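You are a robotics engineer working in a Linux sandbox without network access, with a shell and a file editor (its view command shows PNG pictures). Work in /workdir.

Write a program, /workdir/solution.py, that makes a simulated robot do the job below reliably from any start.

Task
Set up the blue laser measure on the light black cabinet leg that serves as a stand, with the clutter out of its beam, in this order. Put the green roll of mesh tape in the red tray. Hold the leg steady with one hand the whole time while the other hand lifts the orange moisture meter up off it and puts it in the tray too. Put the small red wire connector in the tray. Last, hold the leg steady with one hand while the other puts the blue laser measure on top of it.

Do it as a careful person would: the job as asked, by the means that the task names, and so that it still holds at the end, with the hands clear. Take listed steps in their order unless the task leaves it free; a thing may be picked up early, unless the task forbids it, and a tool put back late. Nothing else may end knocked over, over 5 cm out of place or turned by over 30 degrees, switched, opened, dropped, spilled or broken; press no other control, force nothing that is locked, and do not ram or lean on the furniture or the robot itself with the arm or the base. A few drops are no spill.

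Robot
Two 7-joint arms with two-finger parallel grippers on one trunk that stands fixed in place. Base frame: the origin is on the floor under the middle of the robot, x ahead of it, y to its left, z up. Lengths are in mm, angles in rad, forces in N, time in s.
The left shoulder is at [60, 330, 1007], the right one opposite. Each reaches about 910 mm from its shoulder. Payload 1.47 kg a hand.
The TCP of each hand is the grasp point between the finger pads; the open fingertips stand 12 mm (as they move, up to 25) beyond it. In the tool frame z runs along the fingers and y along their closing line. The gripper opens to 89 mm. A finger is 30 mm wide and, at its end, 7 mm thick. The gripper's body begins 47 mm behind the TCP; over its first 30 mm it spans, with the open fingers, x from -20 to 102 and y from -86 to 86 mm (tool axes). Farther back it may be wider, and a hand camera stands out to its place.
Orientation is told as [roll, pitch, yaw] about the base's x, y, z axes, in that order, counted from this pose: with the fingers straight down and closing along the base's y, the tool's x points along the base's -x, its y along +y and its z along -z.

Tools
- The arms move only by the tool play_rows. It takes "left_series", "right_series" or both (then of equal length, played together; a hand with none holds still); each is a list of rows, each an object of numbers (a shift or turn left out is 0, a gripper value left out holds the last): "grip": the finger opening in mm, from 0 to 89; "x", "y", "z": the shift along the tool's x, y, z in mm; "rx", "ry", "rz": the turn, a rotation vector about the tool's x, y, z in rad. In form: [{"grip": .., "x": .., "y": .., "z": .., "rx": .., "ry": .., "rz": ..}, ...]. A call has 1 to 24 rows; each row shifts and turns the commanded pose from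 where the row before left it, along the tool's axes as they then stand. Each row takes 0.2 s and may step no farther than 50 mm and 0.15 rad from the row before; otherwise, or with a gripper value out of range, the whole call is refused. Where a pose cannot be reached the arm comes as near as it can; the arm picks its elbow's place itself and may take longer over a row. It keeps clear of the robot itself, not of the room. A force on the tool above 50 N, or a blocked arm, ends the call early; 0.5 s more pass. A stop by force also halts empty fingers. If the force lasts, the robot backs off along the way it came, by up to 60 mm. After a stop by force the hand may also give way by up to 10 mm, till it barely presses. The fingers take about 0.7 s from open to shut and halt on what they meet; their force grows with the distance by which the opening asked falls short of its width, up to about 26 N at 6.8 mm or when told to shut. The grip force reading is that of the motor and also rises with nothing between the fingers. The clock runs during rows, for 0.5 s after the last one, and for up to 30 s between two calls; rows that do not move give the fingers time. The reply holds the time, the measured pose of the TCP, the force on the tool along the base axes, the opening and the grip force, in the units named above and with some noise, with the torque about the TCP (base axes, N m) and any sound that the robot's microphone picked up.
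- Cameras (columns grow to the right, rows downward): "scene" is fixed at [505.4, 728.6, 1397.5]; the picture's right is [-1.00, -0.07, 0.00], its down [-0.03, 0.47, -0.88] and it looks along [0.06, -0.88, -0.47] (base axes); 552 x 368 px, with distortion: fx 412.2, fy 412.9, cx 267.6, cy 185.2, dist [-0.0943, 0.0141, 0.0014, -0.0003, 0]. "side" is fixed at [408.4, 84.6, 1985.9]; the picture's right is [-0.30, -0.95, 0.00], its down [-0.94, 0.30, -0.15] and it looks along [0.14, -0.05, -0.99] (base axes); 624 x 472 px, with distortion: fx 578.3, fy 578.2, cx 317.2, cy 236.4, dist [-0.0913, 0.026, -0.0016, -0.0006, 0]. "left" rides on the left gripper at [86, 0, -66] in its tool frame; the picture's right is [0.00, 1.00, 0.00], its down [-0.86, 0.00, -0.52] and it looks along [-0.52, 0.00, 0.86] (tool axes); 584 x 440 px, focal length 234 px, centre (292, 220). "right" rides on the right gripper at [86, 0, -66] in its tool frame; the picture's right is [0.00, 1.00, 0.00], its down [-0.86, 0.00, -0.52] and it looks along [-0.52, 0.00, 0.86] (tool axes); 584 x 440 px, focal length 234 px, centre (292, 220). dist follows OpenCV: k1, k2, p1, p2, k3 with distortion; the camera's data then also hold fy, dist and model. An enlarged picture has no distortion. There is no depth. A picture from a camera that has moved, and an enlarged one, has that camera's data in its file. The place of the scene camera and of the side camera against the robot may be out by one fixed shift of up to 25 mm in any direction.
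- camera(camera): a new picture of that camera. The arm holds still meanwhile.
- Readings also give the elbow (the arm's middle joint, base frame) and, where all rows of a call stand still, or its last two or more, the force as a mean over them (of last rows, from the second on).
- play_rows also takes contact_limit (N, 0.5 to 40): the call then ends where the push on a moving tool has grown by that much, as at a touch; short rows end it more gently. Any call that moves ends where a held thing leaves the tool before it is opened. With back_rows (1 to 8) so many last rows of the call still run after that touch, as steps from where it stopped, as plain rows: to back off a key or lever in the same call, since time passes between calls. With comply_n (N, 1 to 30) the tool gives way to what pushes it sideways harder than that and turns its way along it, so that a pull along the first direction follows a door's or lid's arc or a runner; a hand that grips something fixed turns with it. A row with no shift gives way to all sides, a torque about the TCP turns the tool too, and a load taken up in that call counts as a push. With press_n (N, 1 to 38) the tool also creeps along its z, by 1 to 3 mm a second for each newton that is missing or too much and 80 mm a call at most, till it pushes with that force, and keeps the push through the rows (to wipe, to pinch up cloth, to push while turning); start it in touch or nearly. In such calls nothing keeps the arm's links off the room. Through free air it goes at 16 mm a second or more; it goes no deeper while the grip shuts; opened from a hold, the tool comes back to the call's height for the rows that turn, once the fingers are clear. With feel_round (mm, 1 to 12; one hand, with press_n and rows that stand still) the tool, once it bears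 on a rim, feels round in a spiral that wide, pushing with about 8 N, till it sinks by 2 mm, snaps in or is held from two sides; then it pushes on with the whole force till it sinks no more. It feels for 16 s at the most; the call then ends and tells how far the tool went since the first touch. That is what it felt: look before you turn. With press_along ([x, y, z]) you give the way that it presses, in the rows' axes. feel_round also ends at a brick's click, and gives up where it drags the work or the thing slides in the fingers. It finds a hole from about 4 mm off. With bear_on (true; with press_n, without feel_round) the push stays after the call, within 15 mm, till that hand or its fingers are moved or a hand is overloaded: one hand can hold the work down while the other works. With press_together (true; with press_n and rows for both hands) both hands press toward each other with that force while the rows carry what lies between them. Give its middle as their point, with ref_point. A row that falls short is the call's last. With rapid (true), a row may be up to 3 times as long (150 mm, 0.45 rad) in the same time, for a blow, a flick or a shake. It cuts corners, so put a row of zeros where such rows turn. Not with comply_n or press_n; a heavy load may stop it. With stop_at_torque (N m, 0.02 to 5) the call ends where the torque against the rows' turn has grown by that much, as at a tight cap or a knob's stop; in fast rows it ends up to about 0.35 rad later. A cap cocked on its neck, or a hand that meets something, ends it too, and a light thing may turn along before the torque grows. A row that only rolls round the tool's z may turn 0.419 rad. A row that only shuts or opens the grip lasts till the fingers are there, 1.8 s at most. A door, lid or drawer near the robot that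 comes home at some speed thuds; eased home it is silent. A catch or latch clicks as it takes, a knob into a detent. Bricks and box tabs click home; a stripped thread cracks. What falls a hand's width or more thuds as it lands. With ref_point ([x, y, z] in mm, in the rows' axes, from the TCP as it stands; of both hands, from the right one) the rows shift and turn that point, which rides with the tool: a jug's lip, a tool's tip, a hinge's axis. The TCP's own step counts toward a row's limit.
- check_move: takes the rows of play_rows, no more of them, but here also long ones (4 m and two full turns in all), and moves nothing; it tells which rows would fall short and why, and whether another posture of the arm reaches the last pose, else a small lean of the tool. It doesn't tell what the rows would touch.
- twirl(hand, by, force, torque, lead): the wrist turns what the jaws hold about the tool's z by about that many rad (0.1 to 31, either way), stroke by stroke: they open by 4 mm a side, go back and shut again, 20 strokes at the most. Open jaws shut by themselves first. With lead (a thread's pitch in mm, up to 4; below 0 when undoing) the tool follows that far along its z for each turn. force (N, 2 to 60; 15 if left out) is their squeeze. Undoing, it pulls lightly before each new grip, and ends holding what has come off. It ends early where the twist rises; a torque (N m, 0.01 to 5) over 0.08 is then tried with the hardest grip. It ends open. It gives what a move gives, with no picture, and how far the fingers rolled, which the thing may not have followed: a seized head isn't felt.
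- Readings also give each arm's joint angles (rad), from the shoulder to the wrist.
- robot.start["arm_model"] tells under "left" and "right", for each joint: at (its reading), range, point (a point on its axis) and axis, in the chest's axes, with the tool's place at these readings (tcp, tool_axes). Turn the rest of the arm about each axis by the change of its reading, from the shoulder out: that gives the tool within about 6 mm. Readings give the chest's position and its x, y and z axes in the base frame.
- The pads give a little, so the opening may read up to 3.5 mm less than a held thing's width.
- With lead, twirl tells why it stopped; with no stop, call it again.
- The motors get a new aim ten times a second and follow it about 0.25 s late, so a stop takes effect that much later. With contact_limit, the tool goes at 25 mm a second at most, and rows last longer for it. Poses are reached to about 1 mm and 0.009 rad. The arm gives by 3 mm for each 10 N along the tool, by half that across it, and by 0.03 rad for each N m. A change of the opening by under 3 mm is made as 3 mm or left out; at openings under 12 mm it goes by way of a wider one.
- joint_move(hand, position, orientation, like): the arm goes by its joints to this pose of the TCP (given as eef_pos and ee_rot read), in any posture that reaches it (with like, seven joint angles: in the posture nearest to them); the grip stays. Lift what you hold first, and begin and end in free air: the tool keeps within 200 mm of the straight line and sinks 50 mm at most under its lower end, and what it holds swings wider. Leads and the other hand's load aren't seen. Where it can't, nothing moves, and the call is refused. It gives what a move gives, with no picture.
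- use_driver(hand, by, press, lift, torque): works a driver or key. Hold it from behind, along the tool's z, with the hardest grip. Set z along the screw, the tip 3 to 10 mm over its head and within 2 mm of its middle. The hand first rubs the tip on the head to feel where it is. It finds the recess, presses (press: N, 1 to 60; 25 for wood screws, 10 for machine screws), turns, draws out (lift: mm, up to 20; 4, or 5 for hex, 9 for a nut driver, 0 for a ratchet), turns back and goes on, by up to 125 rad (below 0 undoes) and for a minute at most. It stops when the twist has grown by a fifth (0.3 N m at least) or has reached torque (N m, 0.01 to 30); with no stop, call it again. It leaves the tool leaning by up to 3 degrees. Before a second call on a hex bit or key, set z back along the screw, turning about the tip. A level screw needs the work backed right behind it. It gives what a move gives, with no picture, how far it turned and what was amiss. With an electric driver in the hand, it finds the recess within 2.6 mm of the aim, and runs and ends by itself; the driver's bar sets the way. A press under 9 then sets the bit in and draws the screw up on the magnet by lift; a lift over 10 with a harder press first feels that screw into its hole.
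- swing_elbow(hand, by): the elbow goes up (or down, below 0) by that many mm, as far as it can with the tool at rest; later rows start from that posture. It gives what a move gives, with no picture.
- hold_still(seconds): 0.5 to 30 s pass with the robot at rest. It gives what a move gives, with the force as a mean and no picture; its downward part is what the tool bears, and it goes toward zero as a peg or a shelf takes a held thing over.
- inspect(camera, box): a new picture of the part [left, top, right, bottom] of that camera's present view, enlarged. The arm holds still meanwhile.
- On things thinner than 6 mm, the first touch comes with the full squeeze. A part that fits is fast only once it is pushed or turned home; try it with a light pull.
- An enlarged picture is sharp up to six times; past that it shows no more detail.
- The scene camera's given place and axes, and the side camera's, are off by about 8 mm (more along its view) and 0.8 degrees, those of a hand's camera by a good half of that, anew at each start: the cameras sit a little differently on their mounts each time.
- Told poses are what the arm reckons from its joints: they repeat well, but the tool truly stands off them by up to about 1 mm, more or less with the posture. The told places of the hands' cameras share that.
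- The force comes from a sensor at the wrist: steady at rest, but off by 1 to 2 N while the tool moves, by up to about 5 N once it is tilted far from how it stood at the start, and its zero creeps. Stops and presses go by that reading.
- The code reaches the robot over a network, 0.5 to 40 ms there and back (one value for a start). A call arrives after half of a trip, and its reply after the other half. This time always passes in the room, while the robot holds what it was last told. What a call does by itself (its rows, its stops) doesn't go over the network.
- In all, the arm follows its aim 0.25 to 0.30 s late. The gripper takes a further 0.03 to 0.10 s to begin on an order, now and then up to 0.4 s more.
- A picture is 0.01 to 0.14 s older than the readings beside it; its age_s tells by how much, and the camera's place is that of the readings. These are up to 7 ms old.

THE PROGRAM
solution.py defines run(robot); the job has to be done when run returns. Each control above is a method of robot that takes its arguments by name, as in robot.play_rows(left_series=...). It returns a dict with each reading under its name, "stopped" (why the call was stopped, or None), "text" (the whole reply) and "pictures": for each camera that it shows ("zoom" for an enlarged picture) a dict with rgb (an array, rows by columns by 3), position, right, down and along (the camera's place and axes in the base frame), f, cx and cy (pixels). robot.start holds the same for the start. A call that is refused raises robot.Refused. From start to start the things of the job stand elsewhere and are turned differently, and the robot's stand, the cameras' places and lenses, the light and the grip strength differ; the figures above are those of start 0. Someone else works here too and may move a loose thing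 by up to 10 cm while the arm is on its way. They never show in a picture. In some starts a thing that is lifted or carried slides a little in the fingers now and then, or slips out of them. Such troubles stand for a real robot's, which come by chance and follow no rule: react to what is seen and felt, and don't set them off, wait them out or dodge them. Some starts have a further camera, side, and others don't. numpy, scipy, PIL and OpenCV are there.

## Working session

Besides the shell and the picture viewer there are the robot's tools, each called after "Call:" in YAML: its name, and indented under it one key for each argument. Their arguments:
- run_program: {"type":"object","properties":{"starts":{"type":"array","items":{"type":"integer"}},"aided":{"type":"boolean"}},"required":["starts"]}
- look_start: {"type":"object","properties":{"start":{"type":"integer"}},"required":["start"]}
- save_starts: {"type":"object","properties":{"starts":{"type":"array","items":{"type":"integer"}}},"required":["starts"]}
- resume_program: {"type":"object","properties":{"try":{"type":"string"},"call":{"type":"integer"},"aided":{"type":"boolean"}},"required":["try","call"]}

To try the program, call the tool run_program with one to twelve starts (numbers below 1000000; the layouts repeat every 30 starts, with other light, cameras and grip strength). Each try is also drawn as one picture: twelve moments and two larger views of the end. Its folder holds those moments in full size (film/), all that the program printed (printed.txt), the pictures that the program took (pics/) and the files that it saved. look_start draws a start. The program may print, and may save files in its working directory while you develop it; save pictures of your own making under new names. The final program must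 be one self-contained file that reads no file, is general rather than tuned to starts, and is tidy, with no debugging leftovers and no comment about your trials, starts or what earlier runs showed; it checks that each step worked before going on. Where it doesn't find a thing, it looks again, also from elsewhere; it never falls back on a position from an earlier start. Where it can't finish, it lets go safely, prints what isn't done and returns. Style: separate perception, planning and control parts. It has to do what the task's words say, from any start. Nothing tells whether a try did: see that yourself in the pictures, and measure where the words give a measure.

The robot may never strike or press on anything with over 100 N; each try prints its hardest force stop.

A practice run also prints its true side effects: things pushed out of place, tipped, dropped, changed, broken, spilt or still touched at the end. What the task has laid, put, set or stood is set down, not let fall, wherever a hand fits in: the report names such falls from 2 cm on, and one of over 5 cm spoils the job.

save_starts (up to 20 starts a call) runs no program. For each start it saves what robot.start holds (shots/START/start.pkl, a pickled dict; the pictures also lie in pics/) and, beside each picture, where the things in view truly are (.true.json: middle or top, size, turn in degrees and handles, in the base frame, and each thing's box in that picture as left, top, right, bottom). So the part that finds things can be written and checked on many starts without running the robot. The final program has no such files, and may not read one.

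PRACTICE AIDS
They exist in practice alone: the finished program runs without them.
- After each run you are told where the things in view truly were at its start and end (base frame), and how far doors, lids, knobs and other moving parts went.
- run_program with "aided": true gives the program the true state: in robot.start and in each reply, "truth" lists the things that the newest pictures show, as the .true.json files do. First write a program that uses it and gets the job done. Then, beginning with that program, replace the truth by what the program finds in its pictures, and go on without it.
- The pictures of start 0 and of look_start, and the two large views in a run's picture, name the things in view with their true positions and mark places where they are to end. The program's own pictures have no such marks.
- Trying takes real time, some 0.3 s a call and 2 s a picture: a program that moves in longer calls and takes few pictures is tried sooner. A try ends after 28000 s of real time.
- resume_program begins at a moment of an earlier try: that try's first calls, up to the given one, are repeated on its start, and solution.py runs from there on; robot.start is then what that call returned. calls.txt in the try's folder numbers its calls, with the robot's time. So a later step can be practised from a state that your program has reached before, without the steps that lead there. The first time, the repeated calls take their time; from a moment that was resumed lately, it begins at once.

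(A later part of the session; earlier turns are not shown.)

```bash
cd /workdir; wc -l src/*.py; cat src/a_geometry.py
```

```text
   350 src/a_geometry.py
   463 src/b_perception.py
   122 src/c_arm.py
   746 src/d_plan.py
    52 src/dev_hooks.py
   102 src/e_control.py
   536 src/f_task.py
  2371 total
"""Clear a bench into the tray and set the laser measure on the cabinet leg.

The file has five parts: geometry, perception, planning, control and the task.
Lengths are in mm and angles in rad; a pose is a 4 x 4 matrix in the base frame.
"""
import functools
import itertools
from collections import Counter
from types import SimpleNamespace

import cv2
import numpy as np
from scipy.sparse.csgraph import dijkstra
from scipy.spatial import cKDTree
from scipy.spatial.distance import cdist
from scipy.spatial.transform import Rotation

# ======================================================================================
# Geometry: poses, and the shapes of the hand and of the things
# ======================================================================================

HANDS = ("left", "right")
UP = np.array([0.0, 0.0, 1.0])
BENCH_TOP = 890.0


def other(hand):
    return HANDS[hand == "left"]


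def pose_of(position=(0, 0, 0), rotation=None):
    pose = np.eye(4)
    pose[:3, 3] = position
    if rotation is not None:
        pose[:3, :3] = rotation
    return pose


def turn(x=0.0, y=0.0, z=0.0):
    """The pose that turns by this rotation vector."""
    return pose_of(rotation=cv2.Rodrigues(np.array([x, y, z], float))[0])


def shift(x=0.0, y=0.0, z=0.0):
    return pose_of((x, y, z))


def nudge(step):
    return shift(*step[:3]) @ turn(*step[3:])


def invert(pose):
    return np.linalg.inv(pose)


def carry(pose, points):
    """Points given in the frame of a pose (or of a stack of poses), in the outer frame."""
    return points @ np.swapaxes(pose[..., :3, :3], -1, -2) + pose[..., None, :3, 3]


def heading(vector):
    return np.arctan2(vector[..., 1], vector[..., 0])


def wrap(angle):
    return (angle + np.pi) % (2 * np.pi) - np.pi


def length(vectors):
    return np.sqrt(np.einsum("...i,...i", vectors, vectors))


def unit(vector):
    return vector / length(vector)


def apart(a, b):
    """Distance and angle between two poses."""
    cosine = (np.sum(a[..., :3, :3] * b[..., :3, :3], axis=(-1, -2)) - 1) / 2
    return length(a[..., :3, 3] - b[..., :3, 3]), np.arccos(np.clip(cosine, -1, 1))


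def blend(a, b, share):
    """The pose that lies this share of the straight way from a to b; a stack for many shares."""
    share = np.asarray(share, float)[..., None]
    spin = cv2.Rodrigues(a[:3, :3].T @ b[:3, :3])[0].ravel()
    poses = np.tile(a, share.shape[:-1] + (1, 1))
    poses[..., :3, :3] = a[:3, :3] @ Rotation.from_rotvec(share * spin).as_matrix()
    poses[..., :3, 3] += share * (b - a)[:3, 3]
    return poses


def subdivided(poses, step, angle_step):
    """A stack of poses on the straight ways through the given ones, in steps of at most this."""
    steps = [poses[0][None]]
    for a, b in zip(poses, poses[1:]):
        distance, angle = apart(a, b)
        count = int(np.ceil(max(distance / step, angle / angle_step, 1e-6)))
        steps.append(blend(a, b, np.arange(1, count + 1) / count))
    return np.concatenate(steps)


def aimed(position, azimuth, tilt=0.0, roll=0.0):
    """A tool pose: fingers down, camera toward the azimuth, fingers swung that way by tilt."""
    return (shift(*position) @ turn(z=azimuth) @ turn(x=roll) @ turn(y=-tilt)
            @ np.diag([1.0, -1.0, -1.0, 1.0]))


def ring(radius, z, count=32):
    angle = np.arange(count) * 2 * np.pi / count
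    return np.c_[radius * np.cos(angle), radius * np.sin(angle), np.full(count, z)]


def drum(radius, low, high):
    return np.vstack([ring(radius, low), ring(radius, high)])


def rounded_rectangle(long, wide, radius, z):
    quarter = np.radians([0, 30, 60, 90])
    corners = [np.c_[sx * (long / 2 - radius) + radius * np.cos(quarter + k * np.pi / 2),
                     sy * (wide / 2 - radius) + radius * np.sin(quarter + k * np.pi / 2),
                     np.full(4, z)]
               for k, (sx, sy) in enumerate([(1, 1), (-1, 1), (-1, -1), (1, -1)])]
    return np.vstack(corners)


def rounded_box(long, wide, high, radius):
    layers = []
    for angle, side in itertools.product(np.radians([0, 45, 88]), (-1, 1)):
        inset = 2 * radius * (1 - np.cos(angle))
        z = side * (high / 2 - radius + radius * np.sin(angle))
        layers.append(rounded_rectangle(long - inset, wide - inset, radius * np.cos(angle), z))
    return np.vstack(layers)


def corners(xs, ys, zs):
    return np.array(list(itertools.product(xs, ys, zs)), float)


def edges(xs, ys, zs, spacing=12.0):
    """Points along the edges of a box."""
    spans = (xs, ys, zs)
    points = []
    for axis, (low, high) in enumerate(spans):
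        marks = np.linspace(low, high, int(np.ceil(abs(high - low) / spacing)) + 1)
        points.append(corners(*spans[:axis], marks, *spans[axis + 1:]))
    return np.unique(np.vstack(points), axis=0)


def balls(points, radius=0.0):
    """Rows of x, y, z and radius."""
    points = np.asarray(points, float)
    return np.c_[points, np.broadcast_to(radius, len(points))]


def bounds(group):
    """The low and the high corner of the box round a group of balls (or a stack of groups)."""
    *middles, radii = np.ascontiguousarray(np.moveaxis(group, -1, 0))
    return (np.stack([(values - radii).min(axis=-1, initial=1e6) for values in middles], -1),
            np.stack([(values + radii).max(axis=-1, initial=-1e6) for values in middles], -1))


def from_slabs(*beyond):
    """Signed distance from a solid, given how far points lie beyond each of its slabs."""
    outside = np.sqrt(sum(np.square(np.maximum(part, 0)) for part in beyond))
    return outside + np.minimum(functools.reduce(np.maximum, beyond), 0)


def from_span(values, span):
    return np.abs(values - (span[0] + span[1]) / 2) - (span[1] - span[0]) / 2


def from_box(points, *spans):
    return from_slabs(*[from_span(points[..., axis], span) for axis, span in enumerate(spans)])


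def from_tube(points, radii, zs):
    radius = np.hypot(points[..., 0], points[..., 1])
    return from_slabs(from_span(radius, radii), from_span(points[..., 2], zs))


def from_drum(points, radius, zs):
    return from_tube(points, (-radius, radius), zs)


class Shape:
    """What a camera sees: convex parts of one colour, and parts that hide them.

    mark is a flat outline on the top, where the colour ends too: a display or a hole.
    face is the top's own outline, where that shows better from above than the whole does.
    plain picks the points of the parts' outline that have the colour.
    """

    def __init__(self, colour, parts, covers=(), mark=None, face=None, plain=None):
        self.colour, self.parts, self.covers = colour, parts, list(covers)
        self.mark, self.face, self.plain = mark, face, plain


class Thing(Shape):
    """A thing of the job. Its frame lies in its middle, z up, x along its length.

    distance tells how far points are from it, skin holds points along its edges, and bare
    the points of its top where a finger may press.
    """

    def __init__(self, name, size, distance, skin, bare=None, **looks):
        super().__init__(**looks)
        self.bare = bare
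        self.name, self.size, self.distance, self.skin = name, np.array(size), distance, skin
        self.round = size[0] == size[1]
        self.radius = length(skin).max()

    def standing(self, x, y, level, yaw=0.0, attitude=np.eye(4)):
        """Its pose at rest on a level."""
        height = -carry(attitude, np.vstack(self.parts))[:, 2].min()
        return shift(x, y, level + height) @ turn(z=yaw) @ attitude


def device(name, colour, size, display, fittings):
    """A hand-held device: a rounded box with a display, dark grips, switches and pins."""
    boxes = [tuple((-side / 2, side / 2) for side in size)] + fittings
    return Thing(name, size, lambda p: np.minimum.reduce([from_box(p, *box) for box in boxes]),
                 np.vstack([edges(*box) for box in boxes]),
                 corners((18, 38), (0,), (size[2] / 2,)), colour=colour,
                 parts=[rounded_box(*size, 6.5)],
                 mark=corners(display, (-15.4, 15.4), (size[2] / 2 + 0.3,)),
                 plain=lambda p: (from_span(p[:, 0], (-48, -2)) > 0) | (np.abs(p[:, 1]) < 18))


TRAY_INSIDE = ((-126, 126), (-86, 86), (-26, 300))
TRAY_FLOOR = BENCH_TOP + 4
TAPE_RADII = (34.0, 75.0)
LEG_DRUMS = ((37.5, (-50, -40)), (18.5, (-45, 9)), (14.5, (0, 50)))
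LEG_TOP = BENCH_TOP + 100

TRAY = Thing("red tray", (268, 188, 60),
             lambda p: np.maximum(from_box(p, (-134, 134), (-94, 94), (-30, 30)),
                                  -from_box(p, *TRAY_INSIDE)),
             edges((-130, 130), (-90, 90), (-30, 30), 30), colour="red",
             parts=[np.vstack([rounded_rectangle(268, 188, 15, 30),
                               rounded_rectangle(268, 188, 15, 26),
                               rounded_rectangle(258, 178, 10, -30)])])
TAPE = Thing("mesh tape", (150, 150, 50), lambda p: from_tube(p, TAPE_RADII, (-25, 25)),
             drum(75, -25, 25), ring(54, 25, 12), colour="green",
             parts=[drum(74.6, -25, 25)], mark=ring(34.3, 25), face=ring(74.6, 25))
METER = device("moisture meter", "orange", (130, 55, 28), (-1, 54),
               [((-60, -38), (-8, 8), (14, 29)), ((65, 80), (-11, 11), (-2, 2))])
LASER = device("laser measure", "blue", (125, 55, 30), (-1, 52),
               [((-55, -38), (-8, 8), (15, 30)), ((-25, -7), (-9, 9), (15, 24))])
CONNECTOR = Thing("wire connector", (17, 17, 26), lambda p: from_drum(p, 9.0, (-13, 13)),
                  np.vstack([ring(8.5, -13, 8), ring(5, 13, 8)]), colour="red",
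                  parts=[np.vstack([ring(8, -13, 16), ring(4.3, 13, 16)])])
LEG = Thing("cabinet leg", (75, 75, 100),
            lambda p: np.minimum.reduce([from_drum(p, *part) for part in LEG_DRUMS]),
            np.vstack([ring(radius, z, 12) for radius, zs in LEG_DRUMS for z in zs]),
            colour="black", parts=[drum(37.5, -50, -41), drum(18.5, -45, 8),
                                   np.vstack([drum(14.5, 0, 47), ring(12.5, 49.5)])])

# Fixed parts of the workplace, as boxes in the frame of the bench's free front corner.
FIXTURES = {
    "bench": ((-2500, 0), (0, 620), (-900, 0)),
    "side counter": ((-2500, -690), (-700, 0), (-900, 0)),
    "robot's stand": ((-2500, 2500), (-2500, 2500), (-900, -130)),
    "wall": ((-2500, 2500), (615, 900), (-900, 1500)),
    "wall rail": ((-2500, 2500), (584, 620), (52, 180)),
    "tools by the wall": ((30, 2500), (545, 620), (-900, 1500)),
    "wall cabinet": ((-2500, -190), (225, 620), (530, 1500)),
    "dust sheet": ((-2500, 25), (190, 240), (455, 1500)),
    "dust sheet's low end": ((-400, 25), (197, 232), (423, 1500)),
}

UPRIGHT = np.eye(4)
ATTITUDES = {TAPE: [UPRIGHT], CONNECTOR: [UPRIGHT, turn(y=np.pi / 2)],
             **dict.fromkeys((METER, LASER), [turn(x=k * np.pi / 2) for k in (0, 1, -1, 2)])}


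def resting_attitude(thing, pose):
    """Of the ways in which a thing can lie flat, the one nearest to a pose."""
    return max(ATTITUDES[thing], key=lambda attitude: attitude[2, :3] @ pose[2, :3])


OPEN = 89.0
HAND_CAMERA = pose_of((86.3, 0, -66), [[0, -0.856, -0.517], [1, 0, 0], [0, -0.517, 0.856]])


def fingertip(gap):
    """How far the fingertips stand beyond the TCP; they swing forward as the jaws close."""
    return np.sqrt(55.0 ** 2 - (gap / 2 - 9) ** 2) - 30


def fingers(gap):
    """The two fingers as a camera sees them, in the tool frame."""
    tip, parts, covers = fingertip(gap) - 2.5, [], []
    for side in (-1, 1):
        def across(near, far):
            return side * (gap / 2 + near), side * (gap / 2 + far)
        parts += [corners((-15.1, 15.1), across(2, 7.1), (tip - 41, tip)),
                  corners((-14.5, 14.5), across(-0.1, 3), (tip - 40, tip + 0.5))]
        covers += [corners((-11, 11), across(3, 15), (tip - 45, tip - 8)),
                   corners((-18, 18), across(-1, 22), (tip - 75, tip - 36))]
    return Shape("grey", parts, covers + [corners((0, 22), (-44, 44), (-49, -47))])


def linkage(gap):
    """The knuckle of one finger and the bend of its link, in the tool frame."""
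    return (np.array([0, gap / 2 + 9, fingertip(gap) - 48]),
            np.array([0, np.interp(gap, (0, 38, 60, 89), (45, 63, 71, 81)),
                      np.interp(gap, (0, 38, 60, 89), (-45, -53, -61, -74))]))


@functools.lru_cache(maxsize=None)
def hand_balls(gap):
    """Balls that make up the hand in detail, in the tool frame."""
    tip, inner = fingertip(gap), gap / 2
    knuckle, bend = linkage(gap)
    side = np.vstack([
        balls(edges((-15, 15), (inner, inner + 7), (tip - 41, tip), 11)),
        balls(corners((-9, 9), (inner + 13,), tip - np.arange(9, 46, 9))),
        balls(corners((-15, 0, 15), (inner + 17,), (tip - 47,))),
        balls(knuckle + corners((-7, 7), (0,), (0,)), 9),
        balls(np.linspace(knuckle, bend, 5)[1:], 8),
        balls(np.linspace(bend, (0, 45, -90), 3)[1:], 10)])
    palm = np.vstack([
        balls(corners((-21, 4, 30), np.linspace(-50, 50, 7), (-48,)), 2),
        balls(corners((4,), (-28, 0, 28), (-73,)), 27),
        balls(corners((0,), (-17, 17), (-110,)), 38),
        balls(corners((-57, -33), (-17, 0, 17), (-122, -83)), 2),
        balls([(x, y, z) for x, z in ((76, -79), (98, -67), (110, -89), (88, -101))
               for y in (-16, 0, 16)], 4),
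        balls([(93, 0, -84), (68, 0, -104), (45, 0, -119)], 17),
        balls(corners((0,), (0,), (-150, -185, -220, -253)), 46)])
    return np.vstack([side, side * [1, -1, 1, 1], palm])


@functools.lru_cache(maxsize=None)
def hand_bulk(gap):
    """A few large balls that enclose the hand, in the tool frame."""
    knuckle, bend = linkage(gap)
    side = np.vstack([balls(corners((0,), (gap / 2 + 5,), fingertip(gap) - np.array([11, 30])), 19),
                      balls(np.linspace(knuckle, bend, 3), (19, 14, 14)),
                      balls([(4, 24, -78)], 40)])
    return np.vstack([side, side * [1, -1, 1, 1],
                      balls([(-45, 0, -102), (93, 0, -84), (58, 0, -110)], (28, 26, 22)),
                      balls(corners((0,), (0,), (-115, -160, -205, -253)), 48)])


def placed(poses, shape):
    """Balls given in the frame of a pose (or of a stack of poses), in the outer frame."""
    middles = carry(poses, shape[:, :3])
    return np.concatenate([middles, np.broadcast_to(shape[:, 3:], middles.shape[:-1] + (1,))], -1)
```

```bash
cd /workdir; cat src/b_perception.py
```

```text
# ======================================================================================
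# Perception
# ======================================================================================

# Ranges of hue (degrees), saturation and value.
COLOURS = {
    "green": ((85, 0.16, 0.12), (175, 1, 1)),
    "red": ((-15, 0.48, 0.15), (13, 1, 1)),
    "orange": ((14, 0.58, 0.25), (30, 1, 1)),
    "blue": ((188, 0.17, 0.12), (240, 1, 1)),
    "wood": ((16, 0.12, 0.2), (50, 0.7, 1)),
}


class Shot:
    """One picture, without distortion, and the place that its camera is told to have.

    mounts holds a correction for each camera. gap is the opening of the camera's own hand,
    bodies are balls round the arms in its view, things the known poses of the things and
    bench that of the bench.
    """

    def __init__(self, camera, picture, mounts, gap=None, bodies=(), things=(), bench=None):
        self.camera, self.mounts, self.gap, self.bench = camera, mounts, gap, bench
        self.bodies, self.things = np.reshape(bodies, (-1, 4)), dict(things)
        self.lens = np.array([[picture["f"], 0, picture["cx"]],
                              [0, picture.get("fy", picture["f"]), picture["cy"]], [0, 0, 1]])
        rgb = np.ascontiguousarray(picture["rgb"])
        if picture.get("dist") is not None:
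            rgb = cv2.undistort(rgb, self.lens, np.array(picture["dist"], float))
        self.rgb = cv2.GaussianBlur(rgb.astype(np.float32) / 255, (0, 0), 0.6)
        self.shades = np.sqrt(self.rgb)
        self.hsv = cv2.cvtColor(self.rgb, cv2.COLOR_RGB2HSV)
        self.hsv[..., 0] = (self.hsv[..., 0] + 60) % 360 - 60
        self.size = np.array(rgb.shape[1::-1])
        axes = np.column_stack([picture["right"], picture["down"], picture["along"]])
        self.told = pose_of(picture["position"], Rotation.from_matrix(axes).as_matrix())
        self.masks = {}

    @property
    def pose(self):
        return self.told @ nudge(self.mounts[self.camera])

    @property
    def tool(self):
        return self.told @ invert(HAND_CAMERA)

    def mask(self, colour):
        if colour not in self.masks:
            saturation, value = self.hsv[..., 1], self.hsv[..., 2]
            if colour == "grey":
                found = (saturation < 0.22) | (value < 0.16)
            elif colour == "light green":
                green = self.mask("green") > 0
                found = green & (value > 0.68 * np.percentile(np.r_[value[green], 0], 80))
            elif colour == "black":
                found = ((saturation < 0.3) & (value < 0.5)) | (value < 0.16)
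            else:
                low, high = (np.array(end, np.float32) for end in COLOURS[colour])
                found = cv2.inRange(self.hsv, low, high) > 0
            self.masks[colour] = found.astype(np.float32)
        return self.masks[colour]

    def project(self, points):
        """Pixels and depths of points."""
        local = carry(invert(self.pose), points)
        depth = local[..., 2]
        return (local @ self.lens.T)[..., :2] / np.maximum(depth, 1e-3)[..., None], depth

    def on_level(self, pixels, height):
        """Where the rays through these pixels meet a level plane."""
        pose = self.pose
        rays = np.c_[pixels, np.ones(len(pixels))] @ invert(self.lens).T @ pose[:3, :3].T
        return pose[:3, 3] + rays * (height - pose[2, 3]) / np.minimum(rays[:, 2:], -1e-3)

    def shows(self, pixels, border=2):
        return np.all((pixels >= border) & (pixels < self.size - 1 - border), axis=-1)

    def silhouette(self, parts, pose, grow=0):
        image = np.zeros(self.size[::-1], np.uint8)
        for part in parts:
            pixels, depth = self.project(carry(pose, part))
            if (depth > 8).sum() > 2:
                hull = cv2.convexHull(np.round(pixels[depth > 8] * 8).astype(np.int32))
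                cv2.fillConvexPoly(image, hull, 1, shift=3)
        if grow:
            change = cv2.dilate if grow > 0 else cv2.erode
            image = change(image, np.ones((2 * abs(grow) + 1,) * 2, np.uint8))
        return image

    def behind_robot(self):
        """The pixels that the robot's own fingers or arms take up."""
        if "robot" not in self.masks:
            image = np.zeros(self.size[::-1], np.uint8)
            if self.camera in HANDS:
                shape = fingers(self.gap)
                image = self.silhouette(shape.parts + shape.covers, self.tool, grow=6)
            pixels, depths = self.project(self.bodies[:, :3])
            for pixel, depth, radius in zip(pixels, depths, self.bodies[:, 3]):
                if depth > radius:
                    size = self.lens[0, 0] * radius / depth
                    cv2.circle(image, tuple(int(value) for value in pixel), int(size), 1, -1)
            self.masks["robot"] = image.astype(np.float32)
        return self.masks["robot"]

    def behind_things(self, points, itself):
        """Which points are hidden by the other things or by the dust sheet."""
        rays = self.pose[:3, 3] - points
        spans = length(rays)[:, None]
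        walk = points[:, None] + (rays / spans)[:, None] * np.minimum(
            np.arange(6, 240, 7), spans)[..., None]
        hidden = np.zeros(len(points), bool)
        if self.bench is not None and self.camera not in HANDS:
            far = points[:, None] + rays[:, None] * np.linspace(0, 1, 60)[:, None]
            hidden = from_box(carry(invert(self.bench), far), *FIXTURES["dust sheet"]).min(axis=1) < 30
        for thing, pose in self.things.items():
            near = length(walk - pose[:3, 3]) < thing.radius
            if thing is not itself and near.any():
                near[near] = thing.distance(carry(invert(pose), walk[near])) < 0
                hidden |= near.any(axis=1)
        return hidden


def sample(image, pixels):
    """The image between its pixels, at an array of (column, row)."""
    grid = pixels.reshape(-1, pixels.shape[-2], 2).astype(np.float32)
    values = cv2.remap(image, grid, None, cv2.INTER_LINEAR, borderMode=cv2.BORDER_REPLICATE)
    return values.reshape(pixels.shape[:-1] + image.shape[2:])


def trace(shot, part, pose):
    """Points of a convex part on its outline in a picture, with the outward normals there."""
    pixels, depth = shot.project(carry(pose, part))
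    if depth.min() < 15:
        return np.zeros((0, 3)), np.zeros((0, 2))
    start = cv2.convexHull(pixels.astype(np.float32), returnPoints=False)[:, 0]
    end = np.roll(start, -1)
    sides = pixels[end] - pixels[start]
    spans = np.maximum(length(sides), 1e-6)
    marks = np.r_[0, np.cumsum(spans)]
    at = np.linspace(0, marks[-1], int(np.clip(marks[-1] / 3, 24, 200)), endpoint=False)
    side = np.searchsorted(marks, at, "right") - 1
    share = ((at - marks[side]) / spans[side])[:, None]
    return (part[start[side]] * (1 - share) + part[end[side]] * share,
            sides[side, ::-1] * [1, -1] / spans[side, None])


def outline(shot, shape, pose):
    """Where a shape's colour ends in a picture.

    Gives points of the shape, the normals out of the colour, and which points are the mark's.
    """
    steepness = 0.0
    if shape.mark is not None:
        steepness = unit(carry(invert(pose), shot.pose[None, :3, 3])[0] - shape.mark.mean(axis=0))[2]
    parts = [shape.face] if shape.face is not None and steepness > 0.55 else shape.parts
    points, normals = map(np.vstack, zip(*[trace(shot, part, pose) for part in parts]))
    if len(points) and len(shape.parts + shape.covers) > 1:
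        beside = shot.project(carry(pose, points))[0] + 2 * normals
        body = shot.silhouette(shape.parts + shape.covers, pose).astype(np.float32)
        free = sample(body, beside) < 0.5
        points, normals = points[free], normals[free]
    if shape.plain is not None:
        points, normals = points[shape.plain(points)], normals[shape.plain(points)]
    count = len(points)
    if steepness > 0.3:
        inner, inward = trace(shot, shape.mark, pose)
        points, normals = np.vstack([points, inner]), np.vstack([normals, -inward])
    return points, normals, np.arange(len(points)) >= count


def find_edges(shot, colour, pixels, normals, reach):
    """How far along each normal an edge lies, to a fraction of a pixel; nan if there is none.

    From afar, only the end of the colour counts as one. Close by, any sharp change does too,
    because glare and reflections wash a colour out.
    """
    steps = np.arange(-reach - 5, reach + 5.1, 0.5)
    lines = pixels[:, None] + steps[:, None] * normals[:, None]
    total = np.cumsum(sample(shot.mask(colour), lines), axis=1)
    fall = (2 * total[:, 6:-6] - total[:, :-12] - total[:, 12:]) / 6
    shades = sample(shot.shades, lines)
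    contrast = length(shades[:, 2:] - shades[:, :-2])
    background = np.median(contrast, axis=1, keepdims=True)
    sharp = np.clip((contrast[:, 5:-5] - 1.5 * background) / 0.035, 0, 1)
    if reach > 5:
        evidence = fall * (0.4 + 0.6 * cv2.dilate(sharp, np.ones((1, 5), np.uint8)))
    else:
        evidence = sharp * (0.6 + 0.4 * fall)
    best = np.argmax(evidence - 0.3 * np.abs(steps[6:-6]) / reach, axis=1)
    rows = np.arange(len(pixels))
    window = best[:, None] + 6 + np.arange(-3, 4)
    strength = contrast[rows[:, None], window - 1]
    weights = (strength / (strength.max(axis=1, keepdims=True) + 1e-6)) ** 4 + 1e-9
    offsets = np.sum(weights * steps[window], axis=1) / weights.sum(axis=1)
    return np.where(evidence[rows, best] > 0.45, offsets, np.nan)


class Sighting:
    """A shape's pose, as it is being fitted to its outline in some pictures.

    play tells how far the pose may move along and about the given axes.
    """

    def __init__(self, shape, pose, shots, play, axes=np.eye(3)):
        self.shape, self.pose, self.shots = shape, pose, shots
        self.play, self.axes = np.array(play, float), axes
        self.moved = np.zeros(6)
        self.support = self.in_view = 0.0

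    def move(self, step):
        self.moved += step
        self.pose = pose_of(self.pose[:3, 3] + self.axes @ step[:3],
                            (turn(*(self.axes @ step[3:])) @ self.pose)[:3, :3])

    def measure(self, shot, reach):
        """Edge offsets, their normals and slopes by pose and by mount, and the share in view."""
        points, normals, marked = outline(shot, self.shape, self.pose)
        points = carry(self.pose, points)
        pixels, _ = shot.project(points)
        seen = shot.shows(pixels)
        if seen.any() and self.shape.colour != "grey":
            seen &= sample(shot.behind_robot(), pixels) < 0.5
            seen[seen] = ~shot.behind_things(points[seen], self.shape)
        if not seen.any():
            return np.zeros(0), np.zeros((0, 2)), np.zeros((0, 6)), np.zeros((0, 6)), 0.0
        points, normals, pixels = points[seen], normals[seen], pixels[seen]
        offsets = find_edges(shot, self.shape.colour, pixels, normals, reach)
        if self.shape is TAPE and marked[seen].any():
            rim = marked[seen]
            offsets[rim] = find_edges(shot, "light green", pixels[rim], normals[rim], reach)
        camera = shot.pose
        local = carry(invert(camera), points)
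        scaled = normals * shot.lens.diagonal()[:2]
        slope = np.c_[scaled, -np.sum(scaled * local[:, :2], axis=1) / local[:, 2]] / local[:, 2:]
        pull = slope @ camera[:3, :3].T
        by_pose = np.c_[pull @ self.axes, np.cross(points - self.pose[:3, 3], pull) @ self.axes]
        return offsets, normals, by_pose, -np.c_[slope, np.cross(local, slope)], seen.mean()


def agreement(fits, normals):
    """The share of an outline that lies on edges, with weight on the direction where it's least."""
    angles = np.arange(6) * np.pi / 6
    weights = (normals @ [np.cos(angles), np.sin(angles)]) ** 2
    overall = fits.sum() / max(len(fits), 1)
    return (overall + 2 * np.min((fits @ weights + 3 * overall) / (weights.sum(axis=0) + 3))) / 3


def adjust(sightings, reaches=(12, 12, 8, 5, 3, 3), cameras=()):
    """Move the sightings, and the mounts of the named cameras, till outlines lie on edges."""
    mounts = sightings[0].shots[0].mounts
    play = np.concatenate([s.play for s in sightings] + [mount_play(c) for c in cameras])
    for reach in reaches:
        moved = np.concatenate([s.moved for s in sightings] + [mounts[c] for c in cameras])
        normal, rhs = np.diag(play ** -2.0), -moved * play ** -2.0
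        for index, sighting in enumerate(sightings):
            fits, shares = [], []
            for shot in sighting.shots:
                offsets, normals, by_pose, by_mount, share = sighting.measure(shot, reach)
                fits.append((agreement(np.abs(offsets) < 1.6, normals), len(offsets)))
                shares.append(share)
                good = np.isfinite(offsets)
                slopes = np.zeros((good.sum(), len(play)))
                slopes[:, 6 * index:6 * index + 6] = by_pose[good]
                if shot.camera in cameras:
                    column = 6 * (len(sightings) + cameras.index(shot.camera))
                    slopes[:, column:column + 6] = by_mount[good]
                weights = 0.3 / (1 + (offsets[good] / (0.3 * reach)) ** 2) ** 2
                normal += slopes.T @ (slopes * weights[:, None])
                rhs += slopes.T @ (weights * offsets[good])
            fits, counts = np.array(fits).T
            sighting.support = fits @ counts / max(counts.sum(), 1)
            sighting.in_view = max(shares)
        steps = np.linalg.solve(normal, rhs).reshape(-1, 6)
        for sighting, step in zip(sightings, steps):
            sighting.move(step)
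        for camera, step in zip(cameras, steps[len(sightings):]):
            mounts[camera] = mounts[camera] + step


def mount_play(camera):
    return np.repeat((4.0, 0.008) if camera in HANDS else (18.0, 0.015), 3)


LOOSE = 1e3
FIXED = 1e-4


def resting(thing, pose, shots, play=LOOSE):
    """A sighting of a thing that lies still: it may slide, and turn about the upright."""
    spins = not (thing.round and abs(pose[2, 2]) > 0.9)
    spin = min(1.0, play / thing.radius) if spins else FIXED
    return Sighting(thing, pose, shots, (play, play, FIXED, FIXED, FIXED, spin))


def refit(thing, pose, shots):
    """A sighting of a thing near the pose where it is expected."""
    sighting = resting(thing, pose, shots, play=3.0)
    adjust([sighting], (6, 4, 3) if thing is CONNECTOR else (9, 5, 3, 3))
    return sighting


def doubt(sighting):
    """By about how many mm a sighting may be off, from its distance, slant and share in view."""
    rays = np.array([(shot.pose - sighting.pose)[:3, 3] for shot in sighting.shots])
    slants = np.maximum(rays[:, 2] / length(rays), 0.2)
    return np.min((0.5 + length(rays) / 400) / slants) / np.sqrt(max(sighting.in_view, 0.1))


def patches(shot, thing, height, hidden):
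    """Convex patches of a thing's colour that are about as large as it would be at a height."""
    mask = (shot.mask(thing.colour) > 0) & (shot.behind_robot() == 0) & (hidden == 0)
    count, labels, stats, middles = cv2.connectedComponentsWithStats(mask.astype(np.uint8))
    for label in sorted(range(1, count), key=lambda k: -stats[k, cv2.CC_STAT_AREA])[:40]:
        area = stats[label, cv2.CC_STAT_AREA]
        place = shot.on_level(middles[label][None], height)[0]
        if area < 6 or not (100 < place[0] < 1150 and abs(place[1]) < 900):
            continue
        whole = shot.silhouette(thing.parts, shift(*place)).sum()
        if 0.15 * whole < area < 2.2 * whole:
            hull = cv2.convexHull(cv2.findNonZero((labels == label).astype(np.uint8)))
            yield place, cv2.fillConvexPoly(np.zeros(mask.shape, np.float32), hull, 1.0)


def guesses(shot, thing, level, attitude, hidden):
    """For each patch of its colour, the pose in which a thing lies best within the patch."""
    height = thing.standing(0, 0, level, 0, attitude)[2, 3]
    offsets = corners(*[np.linspace(-0.4, 0.4, 7) * thing.radius] * 2, (0,))
    spins = not (thing.round and abs(attitude[2, 2]) > 0.9)
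    turns = [turn(z=yaw) @ attitude for yaw in np.arange(0, np.pi if spins else 0.1, np.pi / 12)]
    for place, patch in patches(shot, thing, height, hidden):
        poses = np.array([shift(*(place + offset)) @ spin for offset in offsets for spin in turns])
        pixels, _ = shot.project(carry(poses, thing.skin * 0.92))
        unseen = ~shot.shows(pixels) | (sample(shot.behind_robot(), pixels) > 0.5)
        inside = np.where(unseen, 0.7, sample(cv2.blur(patch, (5, 5)), pixels)).mean(axis=1)
        best = poses[np.argmax(inside)]
        yield best
        if not thing.round and thing is not TRAY or attitude[2, 0] ** 2 > 0.5:
            yield pose_of(best[:3, 3], (turn(z=np.pi) @ best)[:3, :3])


def merit(sighting):
    return sighting.support * min(1.0, sighting.in_view / 0.7)


def find(thing, shots, rests, known=(), allowed=lambda pose: True):
    """The best sighting of a thing in these pictures, or None.

    rests lists the (level, attitude) pairs to try; known holds (thing, pose) pairs whose
    pixels are not the thing.
    """
    found = []
    for shot in shots:
        hidden = np.zeros(shot.size[::-1], np.uint8)
        for neighbour, pose in known:
            hidden |= shot.silhouette(neighbour.parts, pose, grow=2)
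        for level, attitude in rests:
            for pose in guesses(shot, thing, level, attitude, hidden):
                if allowed(pose):
                    sighting = resting(thing, pose, [shot])
                    adjust([sighting], (5, 3, 3) if thing is CONNECTOR else (16, 12, 8, 5, 3))
                    sighting.shots = shots
                    adjust([sighting], (5, 3, 3))
                    found.append(sighting)
    best = max(found, key=merit, default=None)
    return best if best is not None and merit(best) > 0.42 else None


def find_in_hand(thing, shot, held):
    """Where a held thing lies in the tool frame, starting from where it was; None if not seen."""
    tool = shot.tool
    play = (20, 4, 20, 0.2, 0.3, 0.1) if thing is TAPE else (20, 1.0, 20, 0.03, 0.3, 0.03)
    slides = [np.eye(4)] + [shift(x, 0, z) @ turn(y=pitch) for x, z, pitch in itertools.product(
        (0, -14, 14), (0, 12), (0, -0.3, 0.3))][1:]
    found = []
    for slide in slides:
        found.append(Sighting(thing, tool @ slide @ held, [shot], play, tool[:3, :3]))
        adjust(found[-1:], (24, 16, 12, 8, 5, 3, 3))
        if found[-1].support > 0.62:
            break
    best = max(found, key=lambda sighting: sighting.support)
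    note('in hand', thing.name, best.support, best.in_view, len(found), (invert(held) @ invert(tool) @ best.pose)[:3, 3], np.degrees(Rotation.from_matrix((invert(tool) @ best.pose @ invert(held))[:3, :3]).as_rotvec()), 's%d' % shot.number, off_truth(shot, thing, best.pose))  #DEV
    return invert(tool) @ best.pose if best.support > 0.4 and best.in_view > 0.15 else None


def align_cameras(shots, known):
    """Correct the cameras' mounts on the things and the fingers; returns the things' poses."""
    cameras = tuple(sorted({shot.camera for shot in shots}))
    things = [resting(thing, pose, shots) for thing, pose in known]
    hands = [Sighting(fingers(shot.gap), shot.tool, [shot], [FIXED] * 6)
             for shot in shots if shot.camera in HANDS]
    plays = [sighting.play for sighting in things]
    for sighting in things:
        sighting.play = np.full(6, FIXED)
    adjust(things + hands, (24, 20, 16, 12), cameras)
    for sighting, play in zip(things, plays):
        sighting.play = play
    adjust(things + hands, (12, 8, 8, 5, 3, 3), cameras)
    return things


def bench_map(shots, known, cells, looks):
    """The mean of looks(shot, pixels) over the pictures for bench cells; nan where unseen."""
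    total = weights = 0.0
    for shot in shots:
        pixels, depth = shot.project(cells)
        hidden = shot.behind_robot() + sum(shot.silhouette(t.parts, p, grow=3) for t, p in known)
        seen = shot.shows(pixels) & (depth > 50) & (sample(hidden, pixels) < 0.5)
        weight = (seen * (shot.lens[0, 0] / np.maximum(depth, 200)) ** 2)[..., None]
        total, weights = total + weight * looks(shot, pixels), weights + weight
    return (total / np.where(weights > 0, weights, np.nan)).astype(np.float32)


def brightness_and_warmth(shot, pixels):
    red, _, blue = np.moveaxis(np.log(sample(shot.rgb, pixels) + 0.04), -1, 0)
    return np.stack([red, red - blue], axis=-1)


def find_bench(shots, known):
    """The pose of the bench's free front corner: x out past its end, y toward the wall.

    The front edge is a dark band beside the wooden top. The bench goes on as far as that
    band does, or as far as things stand on it.
    """
    x, y, _ = np.mean([pose[:3, 3] for _, pose in known], axis=0)
    cell, half = 4.0, 150
    marks = np.arange(-half, half + 1) * cell
    grid = np.stack(np.meshgrid(marks, marks, [0.0]), axis=-1)[:, :, 0]
    top = bench_map(shots, known, grid + [x, y, BENCH_TOP], brightness_and_warmth)
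    best = (-np.inf, None)
    for yaw in np.radians(np.arange(-165, -60, 1.0)):
        turned = sample(top, carry(turn(z=yaw), grid[:half])[..., :2] / cell + half)
        step = turned[4:] - turned[:-4]
        edge = np.minimum(np.clip(step[..., 0] / 0.6, 0, 1), np.clip(step[..., 1] / 0.2, 0, 1))
        runs = np.cumsum(np.nan_to_num(edge - 0.3) * (marks > -350), axis=1)
        runs = cv2.blur(runs, (1, 3))
        row, column = np.unravel_index(np.argmax(runs), runs.shape)
        if runs[row, column] > best[0]:
            corner = shift(marks[column], marks[row + 2] - 18)
            best = runs[row, column], shift(x, y, BENCH_TOP) @ turn(z=yaw) @ corner
    if best[0] < 15:
        return None
    farthest = max(carry(invert(best[1]) @ pose, thing.skin)[:, 0].max() for thing, pose in known)
    return best[1] @ shift(max(0.0, farthest))


def find_clutter(shots, known, bench):
    """The places of the bench that unknown things cover, as a search tree; None if it is bare."""
    grid = np.stack(np.meshgrid(np.arange(-900, -40, 4.0), np.arange(24, 560, 4.0), [0.0]), axis=-1)
    cells = carry(bench, grid[:, :, 0])

    def covered(shot, pixels):
        other_colour = (shot.mask("wood") == 0) & (shot.hsv[..., 2] < 0.8)
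        return sample(other_colour.astype(np.float32), pixels)[..., None]

    found = np.nan_to_num(bench_map(shots, known, cells, covered)[..., 0]) > 0.55
    for thing, pose in known:
        found &= thing.distance(carry(invert(pose), cells + 5 * UP)) > 20
    _, labels, stats, _ = cv2.connectedComponentsWithStats(found.astype(np.uint8))
    found &= stats[labels, cv2.CC_STAT_AREA] > 45
    return cKDTree(cells[found][:, :2]) if found.any() else None
```

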